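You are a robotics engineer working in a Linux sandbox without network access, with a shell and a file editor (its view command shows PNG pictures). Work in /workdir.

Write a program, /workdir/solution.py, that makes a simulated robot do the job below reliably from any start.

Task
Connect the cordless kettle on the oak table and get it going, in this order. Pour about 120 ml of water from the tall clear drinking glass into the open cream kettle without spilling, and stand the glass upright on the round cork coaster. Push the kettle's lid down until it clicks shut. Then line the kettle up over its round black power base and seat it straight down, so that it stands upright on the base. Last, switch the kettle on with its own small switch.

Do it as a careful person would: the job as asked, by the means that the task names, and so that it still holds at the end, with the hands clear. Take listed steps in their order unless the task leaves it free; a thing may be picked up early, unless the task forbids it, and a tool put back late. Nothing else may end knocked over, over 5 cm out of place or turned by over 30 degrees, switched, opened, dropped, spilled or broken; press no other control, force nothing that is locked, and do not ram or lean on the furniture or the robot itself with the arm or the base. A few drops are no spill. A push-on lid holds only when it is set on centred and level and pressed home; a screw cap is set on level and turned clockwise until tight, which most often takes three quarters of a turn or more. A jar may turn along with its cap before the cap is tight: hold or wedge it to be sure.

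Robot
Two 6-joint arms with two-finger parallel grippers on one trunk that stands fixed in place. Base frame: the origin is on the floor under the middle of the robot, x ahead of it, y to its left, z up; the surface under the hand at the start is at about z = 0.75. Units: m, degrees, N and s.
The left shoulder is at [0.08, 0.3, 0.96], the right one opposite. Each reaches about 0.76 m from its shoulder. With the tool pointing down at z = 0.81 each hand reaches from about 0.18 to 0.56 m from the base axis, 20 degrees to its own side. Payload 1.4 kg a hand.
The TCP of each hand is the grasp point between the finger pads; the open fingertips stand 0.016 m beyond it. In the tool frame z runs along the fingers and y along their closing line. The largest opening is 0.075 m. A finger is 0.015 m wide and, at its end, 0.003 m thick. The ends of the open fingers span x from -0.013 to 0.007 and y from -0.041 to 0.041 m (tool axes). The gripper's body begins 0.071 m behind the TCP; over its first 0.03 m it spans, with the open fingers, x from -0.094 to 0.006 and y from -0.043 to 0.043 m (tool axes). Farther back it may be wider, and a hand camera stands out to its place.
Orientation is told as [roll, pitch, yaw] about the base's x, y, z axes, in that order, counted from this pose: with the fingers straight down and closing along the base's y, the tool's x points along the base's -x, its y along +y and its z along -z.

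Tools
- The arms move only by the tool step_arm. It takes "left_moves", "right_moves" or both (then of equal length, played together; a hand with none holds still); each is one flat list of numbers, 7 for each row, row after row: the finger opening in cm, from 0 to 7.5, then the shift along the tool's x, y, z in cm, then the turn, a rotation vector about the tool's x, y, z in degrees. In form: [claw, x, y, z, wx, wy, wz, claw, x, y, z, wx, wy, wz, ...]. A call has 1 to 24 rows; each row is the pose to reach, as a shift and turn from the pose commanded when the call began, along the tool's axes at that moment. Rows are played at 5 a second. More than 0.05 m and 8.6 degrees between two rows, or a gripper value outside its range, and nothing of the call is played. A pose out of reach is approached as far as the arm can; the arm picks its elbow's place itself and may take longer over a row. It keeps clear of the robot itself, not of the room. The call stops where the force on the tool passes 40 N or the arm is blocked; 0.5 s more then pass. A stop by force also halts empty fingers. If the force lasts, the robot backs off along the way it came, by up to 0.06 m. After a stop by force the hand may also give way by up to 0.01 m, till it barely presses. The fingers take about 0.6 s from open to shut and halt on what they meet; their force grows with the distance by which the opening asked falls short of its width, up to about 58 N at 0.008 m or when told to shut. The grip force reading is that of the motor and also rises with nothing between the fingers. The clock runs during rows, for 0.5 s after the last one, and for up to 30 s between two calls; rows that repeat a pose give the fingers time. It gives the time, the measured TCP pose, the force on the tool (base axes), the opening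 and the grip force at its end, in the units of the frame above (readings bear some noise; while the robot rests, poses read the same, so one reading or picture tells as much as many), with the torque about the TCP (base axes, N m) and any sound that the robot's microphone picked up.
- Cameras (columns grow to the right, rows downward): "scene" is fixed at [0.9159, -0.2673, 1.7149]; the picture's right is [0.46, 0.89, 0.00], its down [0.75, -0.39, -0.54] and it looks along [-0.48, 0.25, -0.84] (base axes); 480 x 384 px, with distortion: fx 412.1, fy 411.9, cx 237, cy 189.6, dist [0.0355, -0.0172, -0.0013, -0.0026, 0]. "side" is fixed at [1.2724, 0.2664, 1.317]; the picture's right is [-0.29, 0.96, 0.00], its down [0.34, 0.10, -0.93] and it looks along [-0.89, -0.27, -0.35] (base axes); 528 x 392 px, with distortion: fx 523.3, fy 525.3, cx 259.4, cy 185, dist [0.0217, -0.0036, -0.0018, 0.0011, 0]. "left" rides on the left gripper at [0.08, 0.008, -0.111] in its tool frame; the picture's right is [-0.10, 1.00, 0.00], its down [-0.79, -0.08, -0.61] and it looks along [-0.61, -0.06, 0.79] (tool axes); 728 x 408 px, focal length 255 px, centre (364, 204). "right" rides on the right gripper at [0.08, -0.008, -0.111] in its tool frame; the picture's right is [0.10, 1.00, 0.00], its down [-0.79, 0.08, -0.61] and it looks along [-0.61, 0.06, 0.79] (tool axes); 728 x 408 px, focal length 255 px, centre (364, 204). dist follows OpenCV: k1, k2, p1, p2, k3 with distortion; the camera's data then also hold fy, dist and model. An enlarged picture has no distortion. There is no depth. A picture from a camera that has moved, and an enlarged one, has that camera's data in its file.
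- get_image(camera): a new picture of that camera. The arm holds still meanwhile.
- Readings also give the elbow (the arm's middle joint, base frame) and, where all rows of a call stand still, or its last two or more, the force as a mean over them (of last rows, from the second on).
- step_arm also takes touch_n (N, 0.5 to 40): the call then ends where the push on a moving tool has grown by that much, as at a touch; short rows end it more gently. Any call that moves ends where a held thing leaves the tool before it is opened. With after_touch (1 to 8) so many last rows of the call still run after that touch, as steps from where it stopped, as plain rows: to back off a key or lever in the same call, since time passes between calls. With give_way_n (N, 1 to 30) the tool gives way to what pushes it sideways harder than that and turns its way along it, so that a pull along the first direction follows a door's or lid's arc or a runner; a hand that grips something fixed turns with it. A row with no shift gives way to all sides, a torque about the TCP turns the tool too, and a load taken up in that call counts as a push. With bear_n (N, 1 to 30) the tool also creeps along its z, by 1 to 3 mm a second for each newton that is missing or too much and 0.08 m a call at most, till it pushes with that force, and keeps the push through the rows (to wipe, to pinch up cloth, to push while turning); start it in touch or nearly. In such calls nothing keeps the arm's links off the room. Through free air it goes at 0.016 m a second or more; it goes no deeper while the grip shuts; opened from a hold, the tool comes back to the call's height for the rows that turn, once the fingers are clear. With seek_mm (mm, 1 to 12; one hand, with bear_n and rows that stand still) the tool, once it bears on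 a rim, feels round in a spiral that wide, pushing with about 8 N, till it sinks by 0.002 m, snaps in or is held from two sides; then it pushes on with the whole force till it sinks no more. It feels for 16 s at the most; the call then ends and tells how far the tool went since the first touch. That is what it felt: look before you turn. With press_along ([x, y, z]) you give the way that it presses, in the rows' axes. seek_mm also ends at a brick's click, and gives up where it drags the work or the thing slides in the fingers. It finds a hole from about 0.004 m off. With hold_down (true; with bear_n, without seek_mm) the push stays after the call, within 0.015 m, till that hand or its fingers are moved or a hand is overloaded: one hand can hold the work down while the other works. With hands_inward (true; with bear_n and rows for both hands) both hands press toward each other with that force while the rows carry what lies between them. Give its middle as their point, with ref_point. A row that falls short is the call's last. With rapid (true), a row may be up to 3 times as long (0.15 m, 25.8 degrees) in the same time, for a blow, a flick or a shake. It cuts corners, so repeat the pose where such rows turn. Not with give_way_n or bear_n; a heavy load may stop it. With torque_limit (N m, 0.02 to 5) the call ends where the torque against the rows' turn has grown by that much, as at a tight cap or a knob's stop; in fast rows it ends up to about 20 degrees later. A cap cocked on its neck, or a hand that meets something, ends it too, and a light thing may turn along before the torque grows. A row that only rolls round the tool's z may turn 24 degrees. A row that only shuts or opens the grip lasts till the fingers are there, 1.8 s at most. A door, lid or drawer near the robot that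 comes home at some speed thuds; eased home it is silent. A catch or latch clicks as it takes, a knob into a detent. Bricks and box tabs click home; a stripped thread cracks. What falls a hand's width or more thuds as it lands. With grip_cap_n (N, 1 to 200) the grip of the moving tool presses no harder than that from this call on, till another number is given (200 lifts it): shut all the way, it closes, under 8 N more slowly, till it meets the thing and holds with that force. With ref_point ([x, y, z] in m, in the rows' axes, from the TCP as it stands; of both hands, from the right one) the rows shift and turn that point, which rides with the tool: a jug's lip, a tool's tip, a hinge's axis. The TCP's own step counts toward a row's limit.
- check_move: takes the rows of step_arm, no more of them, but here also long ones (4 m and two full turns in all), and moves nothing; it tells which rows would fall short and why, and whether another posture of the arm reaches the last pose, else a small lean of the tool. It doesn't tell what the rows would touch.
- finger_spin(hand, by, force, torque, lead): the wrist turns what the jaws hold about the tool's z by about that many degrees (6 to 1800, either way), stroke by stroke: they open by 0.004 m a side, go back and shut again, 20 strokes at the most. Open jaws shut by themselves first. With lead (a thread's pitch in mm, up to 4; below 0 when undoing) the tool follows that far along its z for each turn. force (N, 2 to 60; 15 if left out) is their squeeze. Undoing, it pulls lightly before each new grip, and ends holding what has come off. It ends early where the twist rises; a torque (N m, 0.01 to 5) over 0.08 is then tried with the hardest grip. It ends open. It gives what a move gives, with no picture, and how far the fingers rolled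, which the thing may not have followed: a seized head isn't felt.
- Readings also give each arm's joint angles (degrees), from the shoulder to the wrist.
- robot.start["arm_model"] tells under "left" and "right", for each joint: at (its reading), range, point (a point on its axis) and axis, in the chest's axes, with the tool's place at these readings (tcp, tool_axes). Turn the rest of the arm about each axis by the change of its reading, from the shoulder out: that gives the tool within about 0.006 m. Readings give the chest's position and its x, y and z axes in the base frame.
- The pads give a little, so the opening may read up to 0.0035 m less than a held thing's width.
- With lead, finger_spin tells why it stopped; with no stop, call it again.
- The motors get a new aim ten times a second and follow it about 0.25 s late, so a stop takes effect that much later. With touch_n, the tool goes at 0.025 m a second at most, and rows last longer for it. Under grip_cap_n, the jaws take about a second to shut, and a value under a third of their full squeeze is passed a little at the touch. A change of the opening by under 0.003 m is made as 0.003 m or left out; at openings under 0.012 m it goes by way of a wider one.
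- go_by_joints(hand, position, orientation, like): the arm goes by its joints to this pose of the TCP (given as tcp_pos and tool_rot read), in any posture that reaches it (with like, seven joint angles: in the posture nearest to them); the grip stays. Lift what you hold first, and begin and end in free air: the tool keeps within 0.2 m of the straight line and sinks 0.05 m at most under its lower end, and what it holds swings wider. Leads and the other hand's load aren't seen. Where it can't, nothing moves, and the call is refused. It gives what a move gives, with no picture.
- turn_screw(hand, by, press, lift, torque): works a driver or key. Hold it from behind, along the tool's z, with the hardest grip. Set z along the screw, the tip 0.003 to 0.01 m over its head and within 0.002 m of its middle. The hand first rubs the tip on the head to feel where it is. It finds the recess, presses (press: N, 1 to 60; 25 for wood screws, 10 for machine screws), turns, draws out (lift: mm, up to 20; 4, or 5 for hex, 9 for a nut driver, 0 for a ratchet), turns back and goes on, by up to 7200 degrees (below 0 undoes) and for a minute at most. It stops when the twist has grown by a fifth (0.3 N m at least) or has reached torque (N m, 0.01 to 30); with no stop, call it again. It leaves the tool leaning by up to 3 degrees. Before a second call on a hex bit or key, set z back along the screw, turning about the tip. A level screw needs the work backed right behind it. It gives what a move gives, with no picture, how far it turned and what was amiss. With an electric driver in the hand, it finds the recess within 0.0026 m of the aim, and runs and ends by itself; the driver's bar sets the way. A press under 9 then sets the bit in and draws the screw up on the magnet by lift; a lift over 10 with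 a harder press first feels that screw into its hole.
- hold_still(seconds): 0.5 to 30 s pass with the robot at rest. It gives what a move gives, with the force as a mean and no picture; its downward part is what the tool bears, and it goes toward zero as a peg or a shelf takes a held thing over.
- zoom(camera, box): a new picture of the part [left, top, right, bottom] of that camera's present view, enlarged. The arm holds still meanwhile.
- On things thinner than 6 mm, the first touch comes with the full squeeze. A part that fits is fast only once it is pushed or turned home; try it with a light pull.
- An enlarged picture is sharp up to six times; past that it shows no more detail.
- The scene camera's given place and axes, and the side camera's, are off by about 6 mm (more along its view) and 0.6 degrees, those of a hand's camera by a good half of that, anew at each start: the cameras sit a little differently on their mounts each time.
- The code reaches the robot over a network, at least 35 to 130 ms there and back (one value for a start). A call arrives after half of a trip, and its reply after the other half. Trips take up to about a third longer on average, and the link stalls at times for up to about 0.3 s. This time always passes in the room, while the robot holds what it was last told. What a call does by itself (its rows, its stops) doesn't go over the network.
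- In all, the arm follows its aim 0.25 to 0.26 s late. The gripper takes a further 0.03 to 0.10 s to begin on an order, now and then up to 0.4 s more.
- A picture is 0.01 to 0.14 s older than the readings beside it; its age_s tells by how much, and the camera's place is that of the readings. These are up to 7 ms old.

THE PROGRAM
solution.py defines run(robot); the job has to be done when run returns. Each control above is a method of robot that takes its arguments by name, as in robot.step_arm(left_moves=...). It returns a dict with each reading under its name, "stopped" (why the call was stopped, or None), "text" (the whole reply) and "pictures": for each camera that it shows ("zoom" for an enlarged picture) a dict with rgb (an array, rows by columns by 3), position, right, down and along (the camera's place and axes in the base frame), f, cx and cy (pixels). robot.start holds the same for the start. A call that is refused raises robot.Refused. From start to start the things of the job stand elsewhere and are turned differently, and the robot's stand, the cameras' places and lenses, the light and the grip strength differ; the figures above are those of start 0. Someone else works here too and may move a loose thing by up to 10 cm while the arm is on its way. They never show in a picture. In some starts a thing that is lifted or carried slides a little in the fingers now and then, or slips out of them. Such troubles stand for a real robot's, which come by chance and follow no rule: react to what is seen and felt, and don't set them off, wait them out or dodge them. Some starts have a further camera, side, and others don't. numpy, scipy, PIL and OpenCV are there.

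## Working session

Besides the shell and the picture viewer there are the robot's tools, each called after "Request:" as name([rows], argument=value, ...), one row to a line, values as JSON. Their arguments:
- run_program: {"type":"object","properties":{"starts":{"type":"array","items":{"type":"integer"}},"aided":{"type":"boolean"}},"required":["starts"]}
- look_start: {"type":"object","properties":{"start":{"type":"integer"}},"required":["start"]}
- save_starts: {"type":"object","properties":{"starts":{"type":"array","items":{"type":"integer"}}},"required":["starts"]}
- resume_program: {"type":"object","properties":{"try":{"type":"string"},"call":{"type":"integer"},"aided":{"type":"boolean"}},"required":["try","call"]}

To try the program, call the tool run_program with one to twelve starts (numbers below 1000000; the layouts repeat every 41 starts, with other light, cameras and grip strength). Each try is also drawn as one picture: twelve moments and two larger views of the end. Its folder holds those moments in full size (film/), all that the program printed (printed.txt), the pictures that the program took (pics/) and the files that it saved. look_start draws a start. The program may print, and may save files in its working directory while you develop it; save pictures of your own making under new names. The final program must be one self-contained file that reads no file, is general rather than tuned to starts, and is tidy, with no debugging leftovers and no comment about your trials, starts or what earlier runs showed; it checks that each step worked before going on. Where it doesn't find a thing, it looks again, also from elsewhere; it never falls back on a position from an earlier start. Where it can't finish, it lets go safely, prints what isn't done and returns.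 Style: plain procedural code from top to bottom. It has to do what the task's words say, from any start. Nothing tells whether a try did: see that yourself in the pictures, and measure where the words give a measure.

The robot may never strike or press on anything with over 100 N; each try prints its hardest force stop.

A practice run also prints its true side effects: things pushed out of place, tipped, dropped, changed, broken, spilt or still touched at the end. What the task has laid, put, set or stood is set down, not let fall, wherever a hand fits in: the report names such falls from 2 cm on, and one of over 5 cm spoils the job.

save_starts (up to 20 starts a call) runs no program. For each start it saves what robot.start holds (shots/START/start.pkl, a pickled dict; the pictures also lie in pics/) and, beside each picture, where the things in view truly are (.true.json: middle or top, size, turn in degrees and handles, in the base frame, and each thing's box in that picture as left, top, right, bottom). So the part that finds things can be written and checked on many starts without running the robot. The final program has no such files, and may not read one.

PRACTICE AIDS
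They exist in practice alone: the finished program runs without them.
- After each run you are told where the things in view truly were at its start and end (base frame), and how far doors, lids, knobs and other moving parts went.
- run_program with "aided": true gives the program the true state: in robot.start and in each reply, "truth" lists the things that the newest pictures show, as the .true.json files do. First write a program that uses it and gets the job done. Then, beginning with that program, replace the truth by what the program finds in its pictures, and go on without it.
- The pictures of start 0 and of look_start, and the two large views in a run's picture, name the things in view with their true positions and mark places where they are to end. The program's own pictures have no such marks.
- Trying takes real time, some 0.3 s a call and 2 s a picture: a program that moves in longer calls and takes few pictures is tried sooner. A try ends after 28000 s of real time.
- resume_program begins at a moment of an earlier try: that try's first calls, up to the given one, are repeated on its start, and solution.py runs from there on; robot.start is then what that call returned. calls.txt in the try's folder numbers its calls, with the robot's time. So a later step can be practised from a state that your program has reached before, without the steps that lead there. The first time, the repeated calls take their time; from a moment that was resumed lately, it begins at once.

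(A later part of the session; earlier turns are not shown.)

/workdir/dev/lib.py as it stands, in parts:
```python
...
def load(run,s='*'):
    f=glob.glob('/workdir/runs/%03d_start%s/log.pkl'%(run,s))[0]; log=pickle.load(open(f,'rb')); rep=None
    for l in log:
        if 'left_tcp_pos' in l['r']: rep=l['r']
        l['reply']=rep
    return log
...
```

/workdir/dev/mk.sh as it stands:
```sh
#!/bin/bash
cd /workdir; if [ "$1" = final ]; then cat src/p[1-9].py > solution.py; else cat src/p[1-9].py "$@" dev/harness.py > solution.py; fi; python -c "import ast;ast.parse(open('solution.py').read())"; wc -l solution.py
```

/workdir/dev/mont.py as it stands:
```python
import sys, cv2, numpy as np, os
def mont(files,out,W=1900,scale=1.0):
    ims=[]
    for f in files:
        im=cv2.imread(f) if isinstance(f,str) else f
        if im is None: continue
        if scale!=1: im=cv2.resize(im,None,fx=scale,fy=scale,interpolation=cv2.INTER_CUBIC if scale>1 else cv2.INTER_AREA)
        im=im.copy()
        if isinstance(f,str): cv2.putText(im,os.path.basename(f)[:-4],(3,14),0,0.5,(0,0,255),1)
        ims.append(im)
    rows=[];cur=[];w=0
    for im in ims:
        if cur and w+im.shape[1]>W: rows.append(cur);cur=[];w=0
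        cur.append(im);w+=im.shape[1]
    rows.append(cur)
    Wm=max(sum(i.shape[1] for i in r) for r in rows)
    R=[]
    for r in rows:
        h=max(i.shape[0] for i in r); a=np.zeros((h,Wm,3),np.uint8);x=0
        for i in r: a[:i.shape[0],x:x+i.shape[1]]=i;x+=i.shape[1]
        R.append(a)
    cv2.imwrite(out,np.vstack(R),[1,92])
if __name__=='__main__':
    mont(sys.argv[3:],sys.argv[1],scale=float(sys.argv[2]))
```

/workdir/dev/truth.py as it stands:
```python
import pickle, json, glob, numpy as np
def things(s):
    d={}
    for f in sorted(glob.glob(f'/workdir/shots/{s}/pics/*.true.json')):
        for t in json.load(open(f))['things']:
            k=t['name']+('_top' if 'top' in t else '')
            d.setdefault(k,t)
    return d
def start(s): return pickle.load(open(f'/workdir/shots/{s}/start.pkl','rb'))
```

Request:
run_program(starts=[8,26,9,39,10,17,32,61], aided=true)

```text
start 8: the program ran to its end; ended at 176 s after 146 calls; force stops 0; side effects: none; picture: runs/054_start8/film.png
truly, at the start (base frame, m): tall glass middle [0.486, -0.117, 0.838], turned -151.0 degrees; kettle middle [0.523, 0.041, 0.848], turned 172.0 degrees; coaster middle [0.581, -0.295, 0.753], turned -94.0 degrees; kettle lid middle [0.501, 0.043, 1.006], turned to 81.8 degrees (shut 0.0, open 82.0); kettle base top [0.545, 0.313, 0.767], turned 65.0 degrees; kettle switch middle [0.512, 0.14, 0.772], turned to 0.0 degrees (shut 0.0, open 14.0); sugar bowl lid middle [0.43, -0.31, 0.826], turned 90.0 degrees; sugar bowl middle [0.43, -0.31, 0.782], turned 90.0 degrees; kettle base middle [0.545, 0.313, 0.761], turned 65.0 degrees; kettle base cord middle [0.468, 0.498, 0.773]; kettle plug middle [0.42, 0.558, 0.89], turned 0.0 degrees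; water jug middle [0.45, -0.55, 0.855], turned 120.0 degrees; upholstery button middle [0.675, -0.34, 0.758], turned 90.0 degrees; upholstery button middle [0.67, -0.45, 0.758], turned 90.0 degrees; upholstery button middle [0.72, -0.4, 0.758], turned 90.0 degrees; iron plug middle [0.67, 0.558, 0.89], turned 0.0 degrees
truly, at the end (base frame, m): tall glass middle [0.486, -0.117, 0.838], turned -151.0 degrees; kettle middle [0.526, 0.287, 0.864], turned -124.0 degrees; coaster middle [0.581, -0.295, 0.753], turned -94.0 degrees; kettle lid middle [0.542, 0.31, 0.965], turned to -0.0 degrees (shut 0.0, open 82.0); kettle base top [0.544, 0.311, 0.767], turned 64.0 degrees; kettle switch middle [0.434, 0.321, 0.779], turned to 14.0 degrees (shut 0.0, open 14.0); sugar bowl lid middle [0.43, -0.31, 0.826], turned 90.0 degrees; sugar bowl middle [0.43, -0.31, 0.782], turned 90.0 degrees; kettle plug middle [0.42, 0.558, 0.89], turned 0.0 degrees; water jug middle [0.45, -0.55, 0.855], turned 120.0 degrees; kettle base cord middle [0.469, 0.497, 0.773]; kettle base middle [0.544, 0.311, 0.761], turned 64.0 degrees
truly, parts that move: kettle lid turns from 0 (shut) to 82 (open) degrees: 81.8 at the start, -0 to 81.8 on the way, -0 at the end; kettle switch turns from 0 (shut) to 14 (open) degrees: 0 at the start, 0 to 14 on the way, 14 at the end; dial turns from 0 (shut) to 355 (open) degrees: 0 at the start, 0 to 0 on the way, 0 at the end; iron heat dial turns from 0 (shut) to 270 (open) degrees: 0 at the start, 0 to 0 on the way, 0 at the end
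dev: dropping at 0.185
Trouble with seating the kettle on its base: dev drop.
All steps are done.
calls 146 sim 176.1 real 292 cpu 36 MB 296

start 26: the program ran to its end; ended at 190 s after 152 calls; force stops 0; side effects: none; picture: runs/054_start26/film.png
truly, at the start (base frame, m): tall glass middle [0.441, -0.289, 0.838], turned 143.0 degrees; kettle middle [0.452, -0.068, 0.848], turned 109.0 degrees; coaster middle [0.58, -0.305, 0.753], turned 3.0 degrees; kettle lid middle [0.444, -0.048, 1.006], turned to 81.8 degrees (shut 0.0, open 82.0); kettle base top [0.484, 0.281, 0.767], turned 17.0 degrees; kettle switch middle [0.535, -0.014, 0.772], turned to 0.0 degrees (shut 0.0, open 14.0); kettle plug middle [0.42, 0.458, 0.89], turned 0.0 degrees; kettle base middle [0.484, 0.281, 0.761], turned 17.0 degrees; sugar bowl lid middle [0.43, -0.41, 0.826], turned 90.0 degrees; kettle base cord middle [0.481, 0.42, 0.774]; sugar bowl middle [0.43, -0.41, 0.782], turned 90.0 degrees; iron plug middle [0.67, 0.458, 0.89], turned 0.0 degrees; water jug middle [0.45, -0.65, 0.855], turned 120.0 degrees; upholstery button middle [0.675, -0.44, 0.758], turned 90.0 degrees
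truly, at the end (base frame, m): tall glass middle [0.441, -0.289, 0.838], turned 143.0 degrees; kettle middle [0.464, 0.258, 0.864], turned -124.0 degrees; coaster middle [0.58, -0.305, 0.753], turned 3.0 degrees; kettle lid middle [0.48, 0.281, 0.965], turned to -0.0 degrees (shut 0.0, open 82.0); kettle base top [0.484, 0.285, 0.767], turned 15.0 degrees; kettle switch middle [0.372, 0.293, 0.779], turned to 14.0 degrees (shut 0.0, open 14.0); kettle plug middle [0.42, 0.458, 0.89], turned 0.0 degrees; sugar bowl lid middle [0.43, -0.41, 0.826], turned 90.0 degrees; sugar bowl middle [0.43, -0.41, 0.782], turned 90.0 degrees; kettle base middle [0.484, 0.285, 0.761], turned 15.0 degrees; kettle base cord middle [0.483, 0.421, 0.774]
truly, parts that move: kettle lid turns from 0 (shut) to 82 (open) degrees: 81.8 at the start, -0 to 81.8 on the way, -0 at the end; kettle switch turns from 0 (shut) to 14 (open) degrees: 0 at the start, 0 to 14 on the way, 14 at the end; iron heat dial turns from 0 (shut) to 270 (open) degrees: 0 at the start, 0 to 0 on the way, 0 at the end
Trouble with seating the kettle on its base: the left arm stopped: stopped in row 9 (left hand): the arm was blocked; the commanded pose is now the measured one.
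All steps are done.
calls 152 sim 190.3 real 305 cpu 36 MB 286

start 9: the program ran to its end; ended at 205 s after 167 calls; force stops 0; side effects: none; picture: runs/054_start9/film.png
truly, at the start (base frame, m): tall glass middle [0.392, -0.2, 0.838], turned -8.0 degrees; kettle middle [0.515, -0.046, 0.848], turned -3.0 degrees; coaster middle [0.59, -0.291, 0.753], turned -134.0 degrees; kettle lid middle [0.537, -0.047, 1.006], turned to 81.8 degrees (shut 0.0, open 82.0); kettle base top [0.512, 0.257, 0.767], turned 33.0 degrees; kettle switch middle [0.535, -0.144, 0.772], turned to 0.0 degrees (shut 0.0, open 14.0); sugar bowl lid middle [0.43, -0.41, 0.826], turned 90.0 degrees; kettle plug middle [0.42, 0.458, 0.89], turned 0.0 degrees; sugar bowl middle [0.43, -0.41, 0.782], turned 90.0 degrees; kettle base middle [0.512, 0.257, 0.761], turned 33.0 degrees; kettle base cord middle [0.486, 0.418, 0.774]; iron plug middle [0.67, 0.458, 0.89], turned 0.0 degrees; upholstery button middle [0.675, -0.44, 0.758], turned 90.0 degrees; water jug middle [0.45, -0.65, 0.855], turned 120.0 degrees; upholstery button middle [0.67, -0.55, 0.758], turned 90.0 degrees; upholstery button middle [0.72, -0.5, 0.758], turned 90.0 degrees
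truly, at the end (base frame, m): tall glass middle [0.392, -0.2, 0.838], turned -8.0 degrees; kettle middle [0.487, 0.238, 0.864], turned -139.0 degrees; coaster middle [0.59, -0.291, 0.753], turned -134.0 degrees; kettle lid middle [0.508, 0.256, 0.965], turned to -0.0 degrees (shut 0.0, open 82.0); kettle base top [0.512, 0.257, 0.767], turned 33.0 degrees; kettle switch middle [0.407, 0.295, 0.779], turned to 14.0 degrees (shut 0.0, open 14.0); kettle plug middle [0.42, 0.458, 0.89], turned 0.0 degrees; sugar bowl lid middle [0.43, -0.41, 0.826], turned 90.0 degrees; sugar bowl middle [0.43, -0.41, 0.782], turned 90.0 degrees; kettle base cord middle [0.486, 0.418, 0.774]; kettle base middle [0.512, 0.257, 0.761], turned 33.0 degrees
truly, parts that move: kettle lid turns from 0 (shut) to 82 (open) degrees: 81.8 at the start, -0 to 82 on the way, -0 at the end; kettle switch turns from 0 (shut) to 14 (open) degrees: 0 at the start, 0 to 14 on the way, 14 at the end; iron heat dial turns from 0 (shut) to 270 (open) degrees: 0 at the start, 0 to 0 on the way, 0 at the end
dev: dropping at 0.175
Trouble with seating the kettle on its base: dev drop.
All steps are done.
calls 167 sim 205.1 real 345 cpu 41 MB 300

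start 39: the program ran to its end; ended at 149 s after 129 calls; force stops 0; side effects: none; picture: runs/054_start39/film.png
truly, at the start (base frame, m): tall glass middle [0.333, -0.079, 0.838], turned 31.0 degrees; kettle middle [0.492, 0.101, 0.848], turned 103.0 degrees; coaster middle [0.529, -0.172, 0.753], turned 171.0 degrees; kettle lid middle [0.487, 0.122, 1.006], turned to 81.8 degrees (shut 0.0, open 82.0); kettle base top [0.409, 0.366, 0.767], turned -4.0 degrees; kettle switch middle [0.581, 0.146, 0.772], turned to 0.0 degrees (shut 0.0, open 14.0); sugar bowl lid middle [0.38, -0.31, 0.826], turned 90.0 degrees; sugar bowl middle [0.38, -0.31, 0.782], turned 90.0 degrees; kettle base middle [0.409, 0.366, 0.761], turned -4.0 degrees; kettle base cord middle [0.441, 0.495, 0.777]; kettle plug middle [0.37, 0.558, 0.89], turned 0.0 degrees; upholstery button middle [0.625, -0.34, 0.758], turned 90.0 degrees; water jug middle [0.4, -0.55, 0.855], turned 120.0 degrees; upholstery button middle [0.62, -0.45, 0.758], turned 90.0 degrees; upholstery button middle [0.67, -0.4, 0.758], turned 90.0 degrees; iron plug middle [0.62, 0.558, 0.89], turned 0.0 degrees
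truly, at the end (base frame, m): tall glass middle [0.333, -0.079, 0.838], turned 31.0 degrees; kettle middle [0.393, 0.336, 0.864], turned -114.0 degrees; coaster middle [0.529, -0.172, 0.753], turned 171.0 degrees; kettle lid middle [0.405, 0.361, 0.965], turned to -0.0 degrees (shut 0.0, open 82.0); kettle base top [0.409, 0.366, 0.767], turned -4.0 degrees; kettle switch middle [0.297, 0.354, 0.779], turned to 14.0 degrees (shut 0.0, open 14.0); sugar bowl lid middle [0.38, -0.31, 0.826], turned 90.0 degrees; sugar bowl middle [0.38, -0.31, 0.782], turned 90.0 degrees; kettle plug middle [0.37, 0.558, 0.89], turned 0.0 degrees; kettle base middle [0.409, 0.366, 0.761], turned -4.0 degrees; water jug middle [0.4, -0.55, 0.855], turned 120.0 degrees; kettle base cord middle [0.441, 0.495, 0.777]
truly, parts that move: kettle lid turns from 0 (shut) to 82 (open) degrees: 81.8 at the start, -0 to 81.8 on the way, -0 at the end; kettle switch turns from 0 (shut) to 14 (open) degrees: 0 at the start, 0 to 14 on the way, 14 at the end; dial turns from 0 (shut) to 355 (open) degrees: 0 at the start, 0 to 0 on the way, 0 at the end; iron heat dial turns from 0 (shut) to 270 (open) degrees: 0 at the start, 0 to 0 on the way, 0 at the end
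dev: dropping at 0.18
Trouble with seating the kettle on its base: dev drop.
All steps are done.
calls 129 sim 148.5 real 264 cpu 36 MB 291

start 10: the program ran to its end; ended at 172 s after 147 calls; force stops 0; side effects: none; picture: runs/054_start10/film.png
truly, at the start (base frame, m): tall glass middle [0.473, -0.222, 0.838], turned -160.0 degrees; kettle middle [0.555, -0.06, 0.848], turned 175.0 degrees; coaster middle [0.62, -0.245, 0.753], turned 95.0 degrees; kettle lid middle [0.533, -0.059, 1.006], turned to 81.8 degrees (shut 0.0, open 82.0); kettle base top [0.535, 0.26, 0.767], turned 11.0 degrees; kettle switch middle [0.54, 0.038, 0.772], turned to 0.0 degrees (shut 0.0, open 14.0); kettle base middle [0.535, 0.26, 0.761], turned 11.0 degrees; sugar bowl lid middle [0.48, -0.36, 0.826], turned 90.0 degrees; sugar bowl middle [0.48, -0.36, 0.782], turned 90.0 degrees; kettle plug middle [0.47, 0.508, 0.89], turned 0.0 degrees; kettle base cord middle [0.546, 0.421, 0.783]; water jug middle [0.5, -0.6, 0.855], turned 120.0 degrees; iron plug middle [0.72, 0.508, 0.89], turned 0.0 degrees; upholstery button middle [0.725, -0.39, 0.758], turned 90.0 degrees
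truly, at the end (base frame, m): tall glass middle [0.473, -0.222, 0.838], turned -160.0 degrees; kettle middle [0.517, 0.236, 0.864], turned -129.0 degrees; coaster middle [0.62, -0.245, 0.753], turned 95.0 degrees; kettle lid middle [0.535, 0.257, 0.965], turned to -0.0 degrees (shut 0.0, open 82.0); kettle base top [0.535, 0.26, 0.767], turned 12.0 degrees; kettle switch middle [0.428, 0.278, 0.779], turned to 14.0 degrees (shut 0.0, open 14.0); kettle plug middle [0.47, 0.508, 0.89], turned 0.0 degrees; sugar bowl lid middle [0.48, -0.36, 0.826], turned 90.0 degrees; sugar bowl middle [0.48, -0.36, 0.782], turned 90.0 degrees; kettle base middle [0.535, 0.26, 0.761], turned 12.0 degrees; kettle base cord middle [0.546, 0.421, 0.783]
truly, parts that move: kettle lid turns from 0 (shut) to 82 (open) degrees: 81.8 at the start, -0 to 81.8 on the way, -0 at the end; kettle switch turns from 0 (shut) to 14 (open) degrees: 0 at the start, 0 to 14 on the way, 14 at the end; iron heat dial turns from 0 (shut) to 270 (open) degrees: 0 at the start, 0 to 0 on the way, 0 at the end
dev: dropping at 0.19
Trouble with seating the kettle on its base: dev drop.
All steps are done.
calls 147 sim 171.5 real 310 cpu 34 MB 295

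start 17: the program ran to its end; ended at 217 s after 175 calls; force stops 0; side effects: none; picture: runs/054_start17/film.png
truly, at the start (base frame, m): tall glass middle [0.378, -0.253, 0.838], turned -25.0 degrees; kettle middle [0.476, -0.035, 0.848], turned -160.0 degrees; coaster middle [0.519, -0.244, 0.753], turned 26.0 degrees; kettle lid middle [0.456, -0.043, 1.006], turned to 81.8 degrees (shut 0.0, open 82.0); kettle base top [0.39, 0.251, 0.767], turned 60.0 degrees; kettle switch middle [0.421, 0.048, 0.772], turned to 0.0 degrees (shut 0.0, open 14.0); kettle base middle [0.39, 0.251, 0.761], turned 60.0 degrees; sugar bowl lid middle [0.38, -0.36, 0.826], turned 90.0 degrees; sugar bowl middle [0.38, -0.36, 0.782], turned 90.0 degrees; kettle base cord middle [0.367, 0.45, 0.773]; upholstery button middle [0.625, -0.39, 0.758], turned 90.0 degrees; upholstery button middle [0.67, -0.45, 0.758], turned 90.0 degrees; upholstery button middle [0.62, -0.5, 0.758], turned 90.0 degrees; iron plug middle [0.62, 0.508, 0.89], turned 0.0 degrees; armrest cover middle [0.77, -0.166, 0.765], its own corners [[0.894, -0.323, 0.765], [0.893, -0.029, 0.765], [0.666, -0.019, 0.769], [0.666, -0.311, 0.766]], 100% lying open; water jug middle [0.4, -0.6, 0.855], turned 120.0 degrees
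truly, at the end (base frame, m): tall glass middle [0.378, -0.253, 0.838], turned -25.0 degrees; kettle middle [0.364, 0.229, 0.864], turned -135.0 degrees; coaster middle [0.519, -0.244, 0.753], turned 26.0 degrees; kettle lid middle [0.385, 0.249, 0.965], turned to -0.0 degrees (shut 0.0, open 82.0); kettle base top [0.39, 0.251, 0.767], turned 60.0 degrees; kettle switch middle [0.28, 0.28, 0.779], turned to 14.0 degrees (shut 0.0, open 14.0); kettle plug middle [0.37, 0.508, 0.89], turned 0.0 degrees; sugar bowl lid middle [0.38, -0.36, 0.826], turned 90.0 degrees; sugar bowl middle [0.38, -0.36, 0.782], turned 90.0 degrees; kettle base middle [0.39, 0.251, 0.761], turned 60.0 degrees; kettle base cord middle [0.367, 0.45, 0.773]; water jug middle [0.4, -0.6, 0.855], turned 120.0 degrees
truly, parts that move: kettle lid turns from 0 (shut) to 82 (open) degrees: 81.8 at the start, -0 to 81.8 on the way, -0 at the end; kettle switch turns from 0 (shut) to 14 (open) degrees: 0 at the start, 0 to 14 on the way, 14 at the end; iron heat dial turns from 0 (shut) to 270 (open) degrees: 0 at the start, 0 to 0 on the way, 0 at the end
Trouble with seating the kettle on its base: it found no way there; nothing moved.
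Trouble with clearing the hands: it found no way there; nothing moved.
dev: dropping at 0.175
Trouble with seating the kettle on its base: dev drop.
All steps are done.
calls 173 sim 217.0 real 375 cpu 46 MB 303

start 32: the program ran to its end; ended at 227 s after 180 calls; force stops 0; side effects: none; picture: runs/054_start32/film.png
truly, at the start (base frame, m): tall glass middle [0.464, -0.302, 0.838], turned 75.0 degrees; kettle middle [0.433, -0.109, 0.848], turned 5.0 degrees; coaster middle [0.598, -0.345, 0.753], turned 21.0 degrees; kettle lid middle [0.455, -0.107, 1.006], turned to 81.8 degrees (shut 0.0, open 82.0); kettle base top [0.516, 0.254, 0.767], turned 162.0 degrees; kettle switch middle [0.466, -0.203, 0.772], turned to 0.0 degrees (shut 0.0, open 14.0); kettle base cord middle [0.403, 0.354, 0.779]; kettle plug middle [0.42, 0.458, 0.89], turned 0.0 degrees; kettle base middle [0.516, 0.254, 0.761], turned 162.0 degrees; water jug middle [0.45, -0.65, 0.855], turned 120.0 degrees; sugar bowl lid middle [0.43, -0.41, 0.826], turned 90.0 degrees; sugar bowl middle [0.43, -0.41, 0.782], turned 90.0 degrees; iron plug middle [0.67, 0.458, 0.89], turned 0.0 degrees; spray bottle middle [0.42, -0.86, 0.885], turned 70.0 degrees; spray bottle trigger middle [0.407, -0.894, 0.975], turned to -0.0 degrees (shut 0.0, open 20.0); dial middle [0.6, -0.73, 0.798], turned to 0.0 degrees (shut 0.0, open 355.0)
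truly, at the end (base frame, m): tall glass middle [0.464, -0.302, 0.838], turned 75.0 degrees; kettle middle [0.496, 0.224, 0.864], turned -130.0 degrees; coaster middle [0.598, -0.345, 0.753], turned 21.0 degrees; kettle lid middle [0.515, 0.245, 0.965], turned to -0.0 degrees (shut 0.0, open 82.0); kettle base top [0.517, 0.254, 0.767], turned 160.0 degrees; kettle switch middle [0.408, 0.268, 0.779], turned to 14.0 degrees (shut 0.0, open 14.0); kettle plug middle [0.42, 0.458, 0.89], turned 0.0 degrees; sugar bowl lid middle [0.43, -0.41, 0.826], turned 90.0 degrees; kettle base cord middle [0.403, 0.356, 0.778]; sugar bowl middle [0.43, -0.41, 0.782], turned 90.0 degrees; kettle base middle [0.517, 0.254, 0.761], turned 160.0 degrees
truly, parts that move: kettle lid turns from 0 (shut) to 82 (open) degrees: 81.8 at the start, -0 to 82 on the way, -0 at the end; kettle switch turns from 0 (shut) to 14 (open) degrees: 0 at the start, 0 to 14 on the way, 14 at the end; spray bottle trigger turns from 0 (shut) to 20 (open) degrees: -0 at the start, -0 to -0 on the way, -0 at the end; dial turns from 0 (shut) to 355 (open) degrees: 0 at the start, 0 to 0 on the way, 0 at the end; iron heat dial turns from 0 (shut) to 270 (open) degrees: 0 at the start, 0 to 0 on the way, 0 at the end
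dev: dropping at 0.18
Trouble with seating the kettle on its base: dev drop.
All steps are done.
calls 180 sim 227.0 real 380 cpu 46 MB 301

start 61: the program ran to its end; ended at 296 s after 264 calls; force stops 0; side effects: none; picture: runs/054_start61/film.png
truly, at the start (base frame, m): tall glass middle [0.48, -0.31, 0.838], turned -100.0 degrees; kettle middle [0.52, -0.075, 0.848], turned -82.0 degrees; coaster middle [0.71, -0.348, 0.753], turned 79.0 degrees; kettle lid middle [0.523, -0.097, 1.006], turned to 81.8 degrees (shut 0.0, open 82.0); kettle base top [0.531, 0.311, 0.767], turned -105.0 degrees; kettle switch middle [0.427, -0.113, 0.772], turned to 0.0 degrees (shut 0.0, open 14.0); kettle base cord middle [0.53, 0.334, 0.793]; kettle base middle [0.531, 0.311, 0.761], turned -105.0 degrees; kettle plug middle [0.52, 0.458, 0.89], turned 0.0 degrees; water jug middle [0.55, -0.65, 0.855], turned 120.0 degrees; sugar bowl lid middle [0.53, -0.41, 0.826], turned 90.0 degrees; sugar bowl middle [0.53, -0.41, 0.782], turned 90.0 degrees; spray bottle middle [0.52, -0.86, 0.885], turned 70.0 degrees; iron plug middle [0.77, 0.458, 0.89], turned 0.0 degrees; spray bottle trigger middle [0.507, -0.894, 0.975], turned to -0.0 degrees (shut 0.0, open 20.0); dial middle [0.7, -0.73, 0.798], turned to 0.0 degrees (shut 0.0, open 355.0)
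truly, at the end (base frame, m): tall glass middle [0.48, -0.31, 0.838], turned -100.0 degrees; kettle middle [0.513, 0.285, 0.868], turned -121.0 degrees; coaster middle [0.71, -0.348, 0.753], turned 79.0 degrees; kettle lid middle [0.518, 0.306, 0.971], turned to -0.0 degrees (shut 0.0, open 82.0); kettle base top [0.531, 0.318, 0.767], turned -105.0 degrees; kettle switch middle [0.427, 0.316, 0.776], turned to 14.0 degrees (shut 0.0, open 14.0); kettle plug middle [0.52, 0.458, 0.89], turned 0.0 degrees; sugar bowl lid middle [0.53, -0.41, 0.826], turned 90.0 degrees; kettle base cord middle [0.529, 0.341, 0.783]; kettle base middle [0.531, 0.318, 0.761], turned -105.0 degrees; sugar bowl middle [0.53, -0.41, 0.782], turned 90.0 degrees
truly, parts that move: kettle lid turns from 0 (shut) to 82 (open) degrees: 81.8 at the start, -0 to 81.9 on the way, -0 at the end; kettle switch turns from 0 (shut) to 14 (open) degrees: 0 at the start, 0 to 14 on the way, 14 at the end; spray bottle trigger turns from 0 (shut) to 20 (open) degrees: -0 at the start, -0 to -0 on the way, -0 at the end; dial turns from 0 (shut) to 355 (open) degrees: 0 at the start, 0 to 0 on the way, 0 at the end; iron heat dial turns from 0 (shut) to 270 (open) degrees: 0 at the start, 0 to 0 on the way, 0 at the end
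dev: dropping at 0.185
Trouble with seating the kettle on its base: dev drop.
Trouble with seating the kettle on its base: the kettle is not seated on its base.
All steps are done.
calls 264 sim 295.9 real 532 cpu 61 MB 316
```

```bash
cd /workdir; grep -n -B6 -A9 "blocked" runs/054_start26/trace.txt | sed -E 's/(le|ri|sc|si):-?[0-9.]+ //g' | cut -c1-170 | head -30; echo; cat > dev/t_ref.py <<'EOF'
from lib import *
log=load(54,17)
calls=open('/workdir/runs/054_start17/calls.txt').read().split('\n')
print([c for c in calls if 'go_by' in c])
for i,l in enumerate(log):
    if l['name']=='go_by_joints' or 'would meet' in l['r']['text'] or l['r'].get('stopped'): print(i,l['name'],l['r']['time'],[x for x in l['r']['text'].split('\n')[:2]], np.round(l['r']['left_joint angles']))
EOF
cd dev; python t_ref.py | cut -c1-330; awk '/shut_lid|see_lid/{n++} n>=2' ../runs/054_start17/trace.txt | sed -E 's/(le|ri|sc|si):-?[0-9.]+ //g' | cut -c1-150 | head -24
```

```text
35-#70 85s observe kettle 1mm est [ 0.466 -0.     0.75 ] y91 t0.0 | true err [-7. -2.] foot 0.750 y91 t0.0 age 0
36-#70 85s learn_trim 1mm [-0.2  1.  -0.2  0.2  0.1 -0.2]
37-#74 90s grasp left kettle grip [ 77.   3. 134.] down 51.8 roll -1.6 w 0.0202
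38-#75 94s carry W 11.3 lag 71mm est [ 0.466 -0.001  0.783] y91 t0.9 | true err [-5. -0.] foot 0.774 y91 t2.0 age 0
39-#79 94s observe_held grip [ 81.   2. 135.] down 51.1 roll -1.6 w 0.0202 est [ 0.464 -0.     0.778] y92 t1.8 | true err [-6. -2.] foot 0.774 y91 t2.0 age 0
40-#79 94s learn_trim 14mm [-0.4 -0.8 -0.5  1.   0.3 -0.1]
41:#80 94s !! stopped in row 9 (left hand): the arm was blocked; the commanded pose is now the measured one []
42:#81 100s carry RAISED RuntimeError('the left arm stopped: stopped in row 9 (left hand): the arm was blocked; the commanded pose is now the measured one') 
43-#82 103s carry W 11.3 lag 65mm est [ 0.463 -0.004  0.791] y91 t0.9 | true err [-6.  1.] foot 0.789 y91 t1.0 age 0
44-#83 107s carry W 0.0 lag 6mm est [0.46  0.001 0.746] y91 t0.9 | true err [-7.  1.] foot 0.750 y91 t0.0 age 0
45-#86 111s let_go 
46-#97 120s find kettle True est [ 0.462 -0.002  0.75 ] y91 t0.0 | true err [-6. -1.] foot 0.750 y91 t0.0 age 0
47-#97 120s find base True est [0.477 0.283 0.75 ] y0 t0.0 | true err [-7. -2.] foot 0.750 y15 t0.0 age 0
48-#97 120s find coaster True est [ 0.573 -0.306  0.75 ] y0 t0.0 | true err [-7. -1.] foot 0.750 y3 t0.0 age 0
49-#97 120s find glass True est [ 0.435 -0.29   0.75 ] y0 t0.0 | true err [-6. -1.] foot 0.750 y143 t0.0 age 0
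50-#99 126s observe base 0mm est [0.476 0.283 0.75 ] y0 t0.0 | true err [-8. -2.] foot 0.750 y15 t0.0 age 0
51-#101 128s observe kettle 1mm est [ 0.461 -0.003  0.75 ] y91 t0.0 | true err [-7. -2.] foot 0.750 y91 t0.0 age 0

['3 3.7 s go_by_joints', '7 9.5 s go_by_joints', '49 64.4 s go_by_joints', '105 130.8 s go_by_joints']
3 go_by_joints 3.7 ['time: 3.7', 'left_tcp_pos: [0.3968, 0.301, 1.0139]'] [-0. 21.  0. 72. 83. 90. -0.]
7 go_by_joints 9.5 ['time: 9.5', 'left_tcp_pos: [0.2508, 0.2888, 1.0856]'] [ -1. -28.   0. 102.  78.  80. -19.]
44 step_arm 54.8 ['time: 54.8', 'left_tcp_pos: [0.3288, -0.0884, 1.0507]'] [ 67.  37.   0.  45.  81. 138.  71.]
45 step_arm 55.8 ['time: 55.8', 'left_tcp_pos: [0.3291, -0.0889, 1.0501]'] [ 67.  37.   0.  47.  80. 138.  71.]
49 go_by_joints 64.4 ['time: 64.4', 'left_tcp_pos: [0.2566, 0.2801, 1.0354]'] [  3. -34.   0. 118.  65.  83. -14.]
105 go_by_joints 130.8 ['time: 130.8', 'left_tcp_pos: [0.4334, 0.1099, 1.0037]'] [ 23.  -5.   0. 121.   8.  76. -14.]
#36 43s see_lid 0
#39 49s observe base 1mm est [0.388 0.248 0.75 ] y-0 t0.0 | true err [-2. -3.] foot 0.750 y60 t0.0 age 0
#41 51s !!  ['left hand out of reach, approached as far as the arm can: row 3 (row 3: joint 4 at its end (1 is at the shoulder); short by 0.014 m and 
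#43 54s observe kettle 1mm est [ 0.506 -0.025  0.75 ] y-160 t0.0 | true err [ 0. -1.] foot 0.750 y-160 t0.0 age 0
#44 54s !!  ['left hand out of reach, approached as far as the arm can: row 1 (row 1: the arm would meet the other arm; short by 0.011 m and 1.0 degre
#45 55s !!  ['left hand out of reach, approached as far as the arm can: row 1 (row 1: the arm would meet the other arm; short by 0.005 m and 1.0 degre
#58 67s find kettle True est [ 0.506 -0.026  0.75 ] y-160 t0.0 | true err [-0. -1.] foot 0.750 y-160 t0.0 age 0
#58 67s find base True est [0.389 0.249 0.75 ] y-0 t0.0 | true err [-1. -2.] foot 0.750 y60 t0.0 age 0
#58 67s find coaster True est [ 0.517 -0.247  0.75 ] y-0 t0.0 | true err [-2. -3.] foot 0.750 y26 t0.0 age 0
#58 67s find glass True est [ 0.376 -0.255  0.75 ] y-0 t0.0 | true err [-2. -2.] foot 0.750 y-25 t0.0 age 0
#61 75s observe kettle 1mm est [ 0.505 -0.026  0.75 ] y-160 t0.0 | true err [-1. -2.] foot 0.750 y-160 t0.0 age 0
#63 77s observe kettle 1mm est [ 0.504 -0.026  0.75 ] y-160 t0.0 | true err [-2. -2.] foot 0.750 y-160 t0.0 age 0
#63 77s learn_trim 3mm [-0.4  0.8 -0.9  0.3  0.7 -0.7]
#65 79s observe kettle 2mm est [ 0.505 -0.025  0.75 ] y-160 t0.0 | true err [-1. -1.] foot 0.750 y-160 t0.0 age 0
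#65 79s learn_trim 10mm [ 0.3  0.6  0.8 -0.8  0.3  0.3]
#67 81s observe kettle 1mm est [ 0.505 -0.025  0.75 ] y-160 t0.0 | true err [-1. -0.] foot 0.750 y-160 t0.0 age 0
#67 81s learn_trim 2mm [ 0.3  0.5  0.5 -0.3 -0.4  0.4]
#69 84s grasp left kettle grip [121.  -1. 104.] down 44.9 roll 0.3 w 0.0227
#71 91s carry W 0.0 lag 10mm est [0.465 0.019 0.749] y95 t2.1 | true err [-10.  -1.] foot 0.750 y99 t0.0 age 0
#73 91s observe kettle 22mm est [0.48 0.02 0.75] y99 t0.0 | true err [-1. -1.] foot 0.750 y99 t0.0 age 0
#76 96s let_go 
#78 96s observe kettle 1mm est [0.48  0.019 0.75 ] y99 t0.0 | true err [-1. -2.] foot 0.750 y99 t0.0 age 0
#81 103s observe base 0mm est [0.389 0.248 0.75 ] y0 t0.0 | true err [-1. -3.] foot 0.750 y60 t0.0 age 0
#83 106s observe kettle 2mm est [0.48  0.018 0.75 ] y99 t0.0 | true err [-1. -3.] foot 0.750 y99 t0.0 age 0
```

```bash
cd /workdir; dev/mk.sh final; cp solution.py dev/final_055.py; awk 'length>120' solution.py; python - <<'EOF'
import numpy as np,glob
used={int(d.split('start')[1]) for d in glob.glob('runs/*_start*')}
rng=np.random.default_rng(77); out=[]
for l in np.r_[rng.permutation(41),rng.permutation(41),rng.permutation(41)]:
    while True:
        s=int(rng.integers(100,24000))*41+int(l)
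        if s not in used and s not in out: out.append(s); break
for i in range(0,120,12): print(out[i:i+12],[s%41 for s in out[i:i+12]])
EOF
```

```text
2008 solution.py
[287419, 531370, 235249, 851647, 241713, 829065, 212300, 923266, 851337, 786404, 526803, 53081] [9, 10, 32, 36, 18, 4, 2, 28, 13, 24, 35, 27]
[646043, 281585, 634888, 300180, 791913, 122642, 346168, 952690, 763092, 838565, 139030, 428145] [6, 38, 3, 19, 39, 11, 5, 14, 0, 33, 40, 23]
[228431, 79943, 768406, 386454, 939721, 204079, 381973, 377945, 743941, 453886, 834863, 977306] [20, 34, 25, 29, 1, 22, 17, 7, 37, 16, 21, 30]
[224036, 430672, 261062, 68460, 252299, 359106, 626008, 462955, 251752, 312094, 21775, 99004] [12, 8, 15, 31, 26, 28, 20, 24, 12, 2, 4, 30]
[333734, 972219, 631227, 80278, 709216, 720000, 423650, 538463, 424572, 820013, 423523, 669470] [35, 27, 32, 0, 39, 40, 38, 10, 17, 13, 34, 22]
[26207, 67500, 180406, 31320, 476099, 89085, 612633, 667045, 909875, 155579, 769107, 159532] [8, 14, 6, 37, 7, 33, 11, 16, 3, 25, 29, 1]
[549815, 372808, 134429, 24486, 123220, 946629, 402192, 696813, 364352, 630722, 356945, 777511] [5, 36, 31, 9, 15, 21, 23, 18, 26, 19, 40, 28]
[506815, 983614, 123262, 128526, 156166, 786957, 35741, 827249, 667994, 509484, 61761, 274932] [14, 24, 16, 32, 38, 3, 30, 33, 22, 18, 15, 27]
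[924394, 775604, 932650, 160253, 45767, 970619, 811197, 252271, 756746, 800325, 758070, 658097] [8, 7, 23, 25, 11, 26, 12, 39, 9, 5, 21, 6]
[858683, 616840, 92246, 680027, 42247, 48292, 90393, 80446, 592944, 653574, 65449, 595216] [20, 36, 37, 1, 17, 35, 29, 4, 2, 34, 13, 19]
```

```bash
cd /workdir; ls; wc -l solution.py; cmp solution.py dev/final_055.py && echo same; ls runs 2>/dev/null | tail -5
```

```text
dev
pics
runs
shots
solution.py
src
start0
v
2008 solution.py
same
054_start32
054_start39
054_start61
054_start8
054_start9
```

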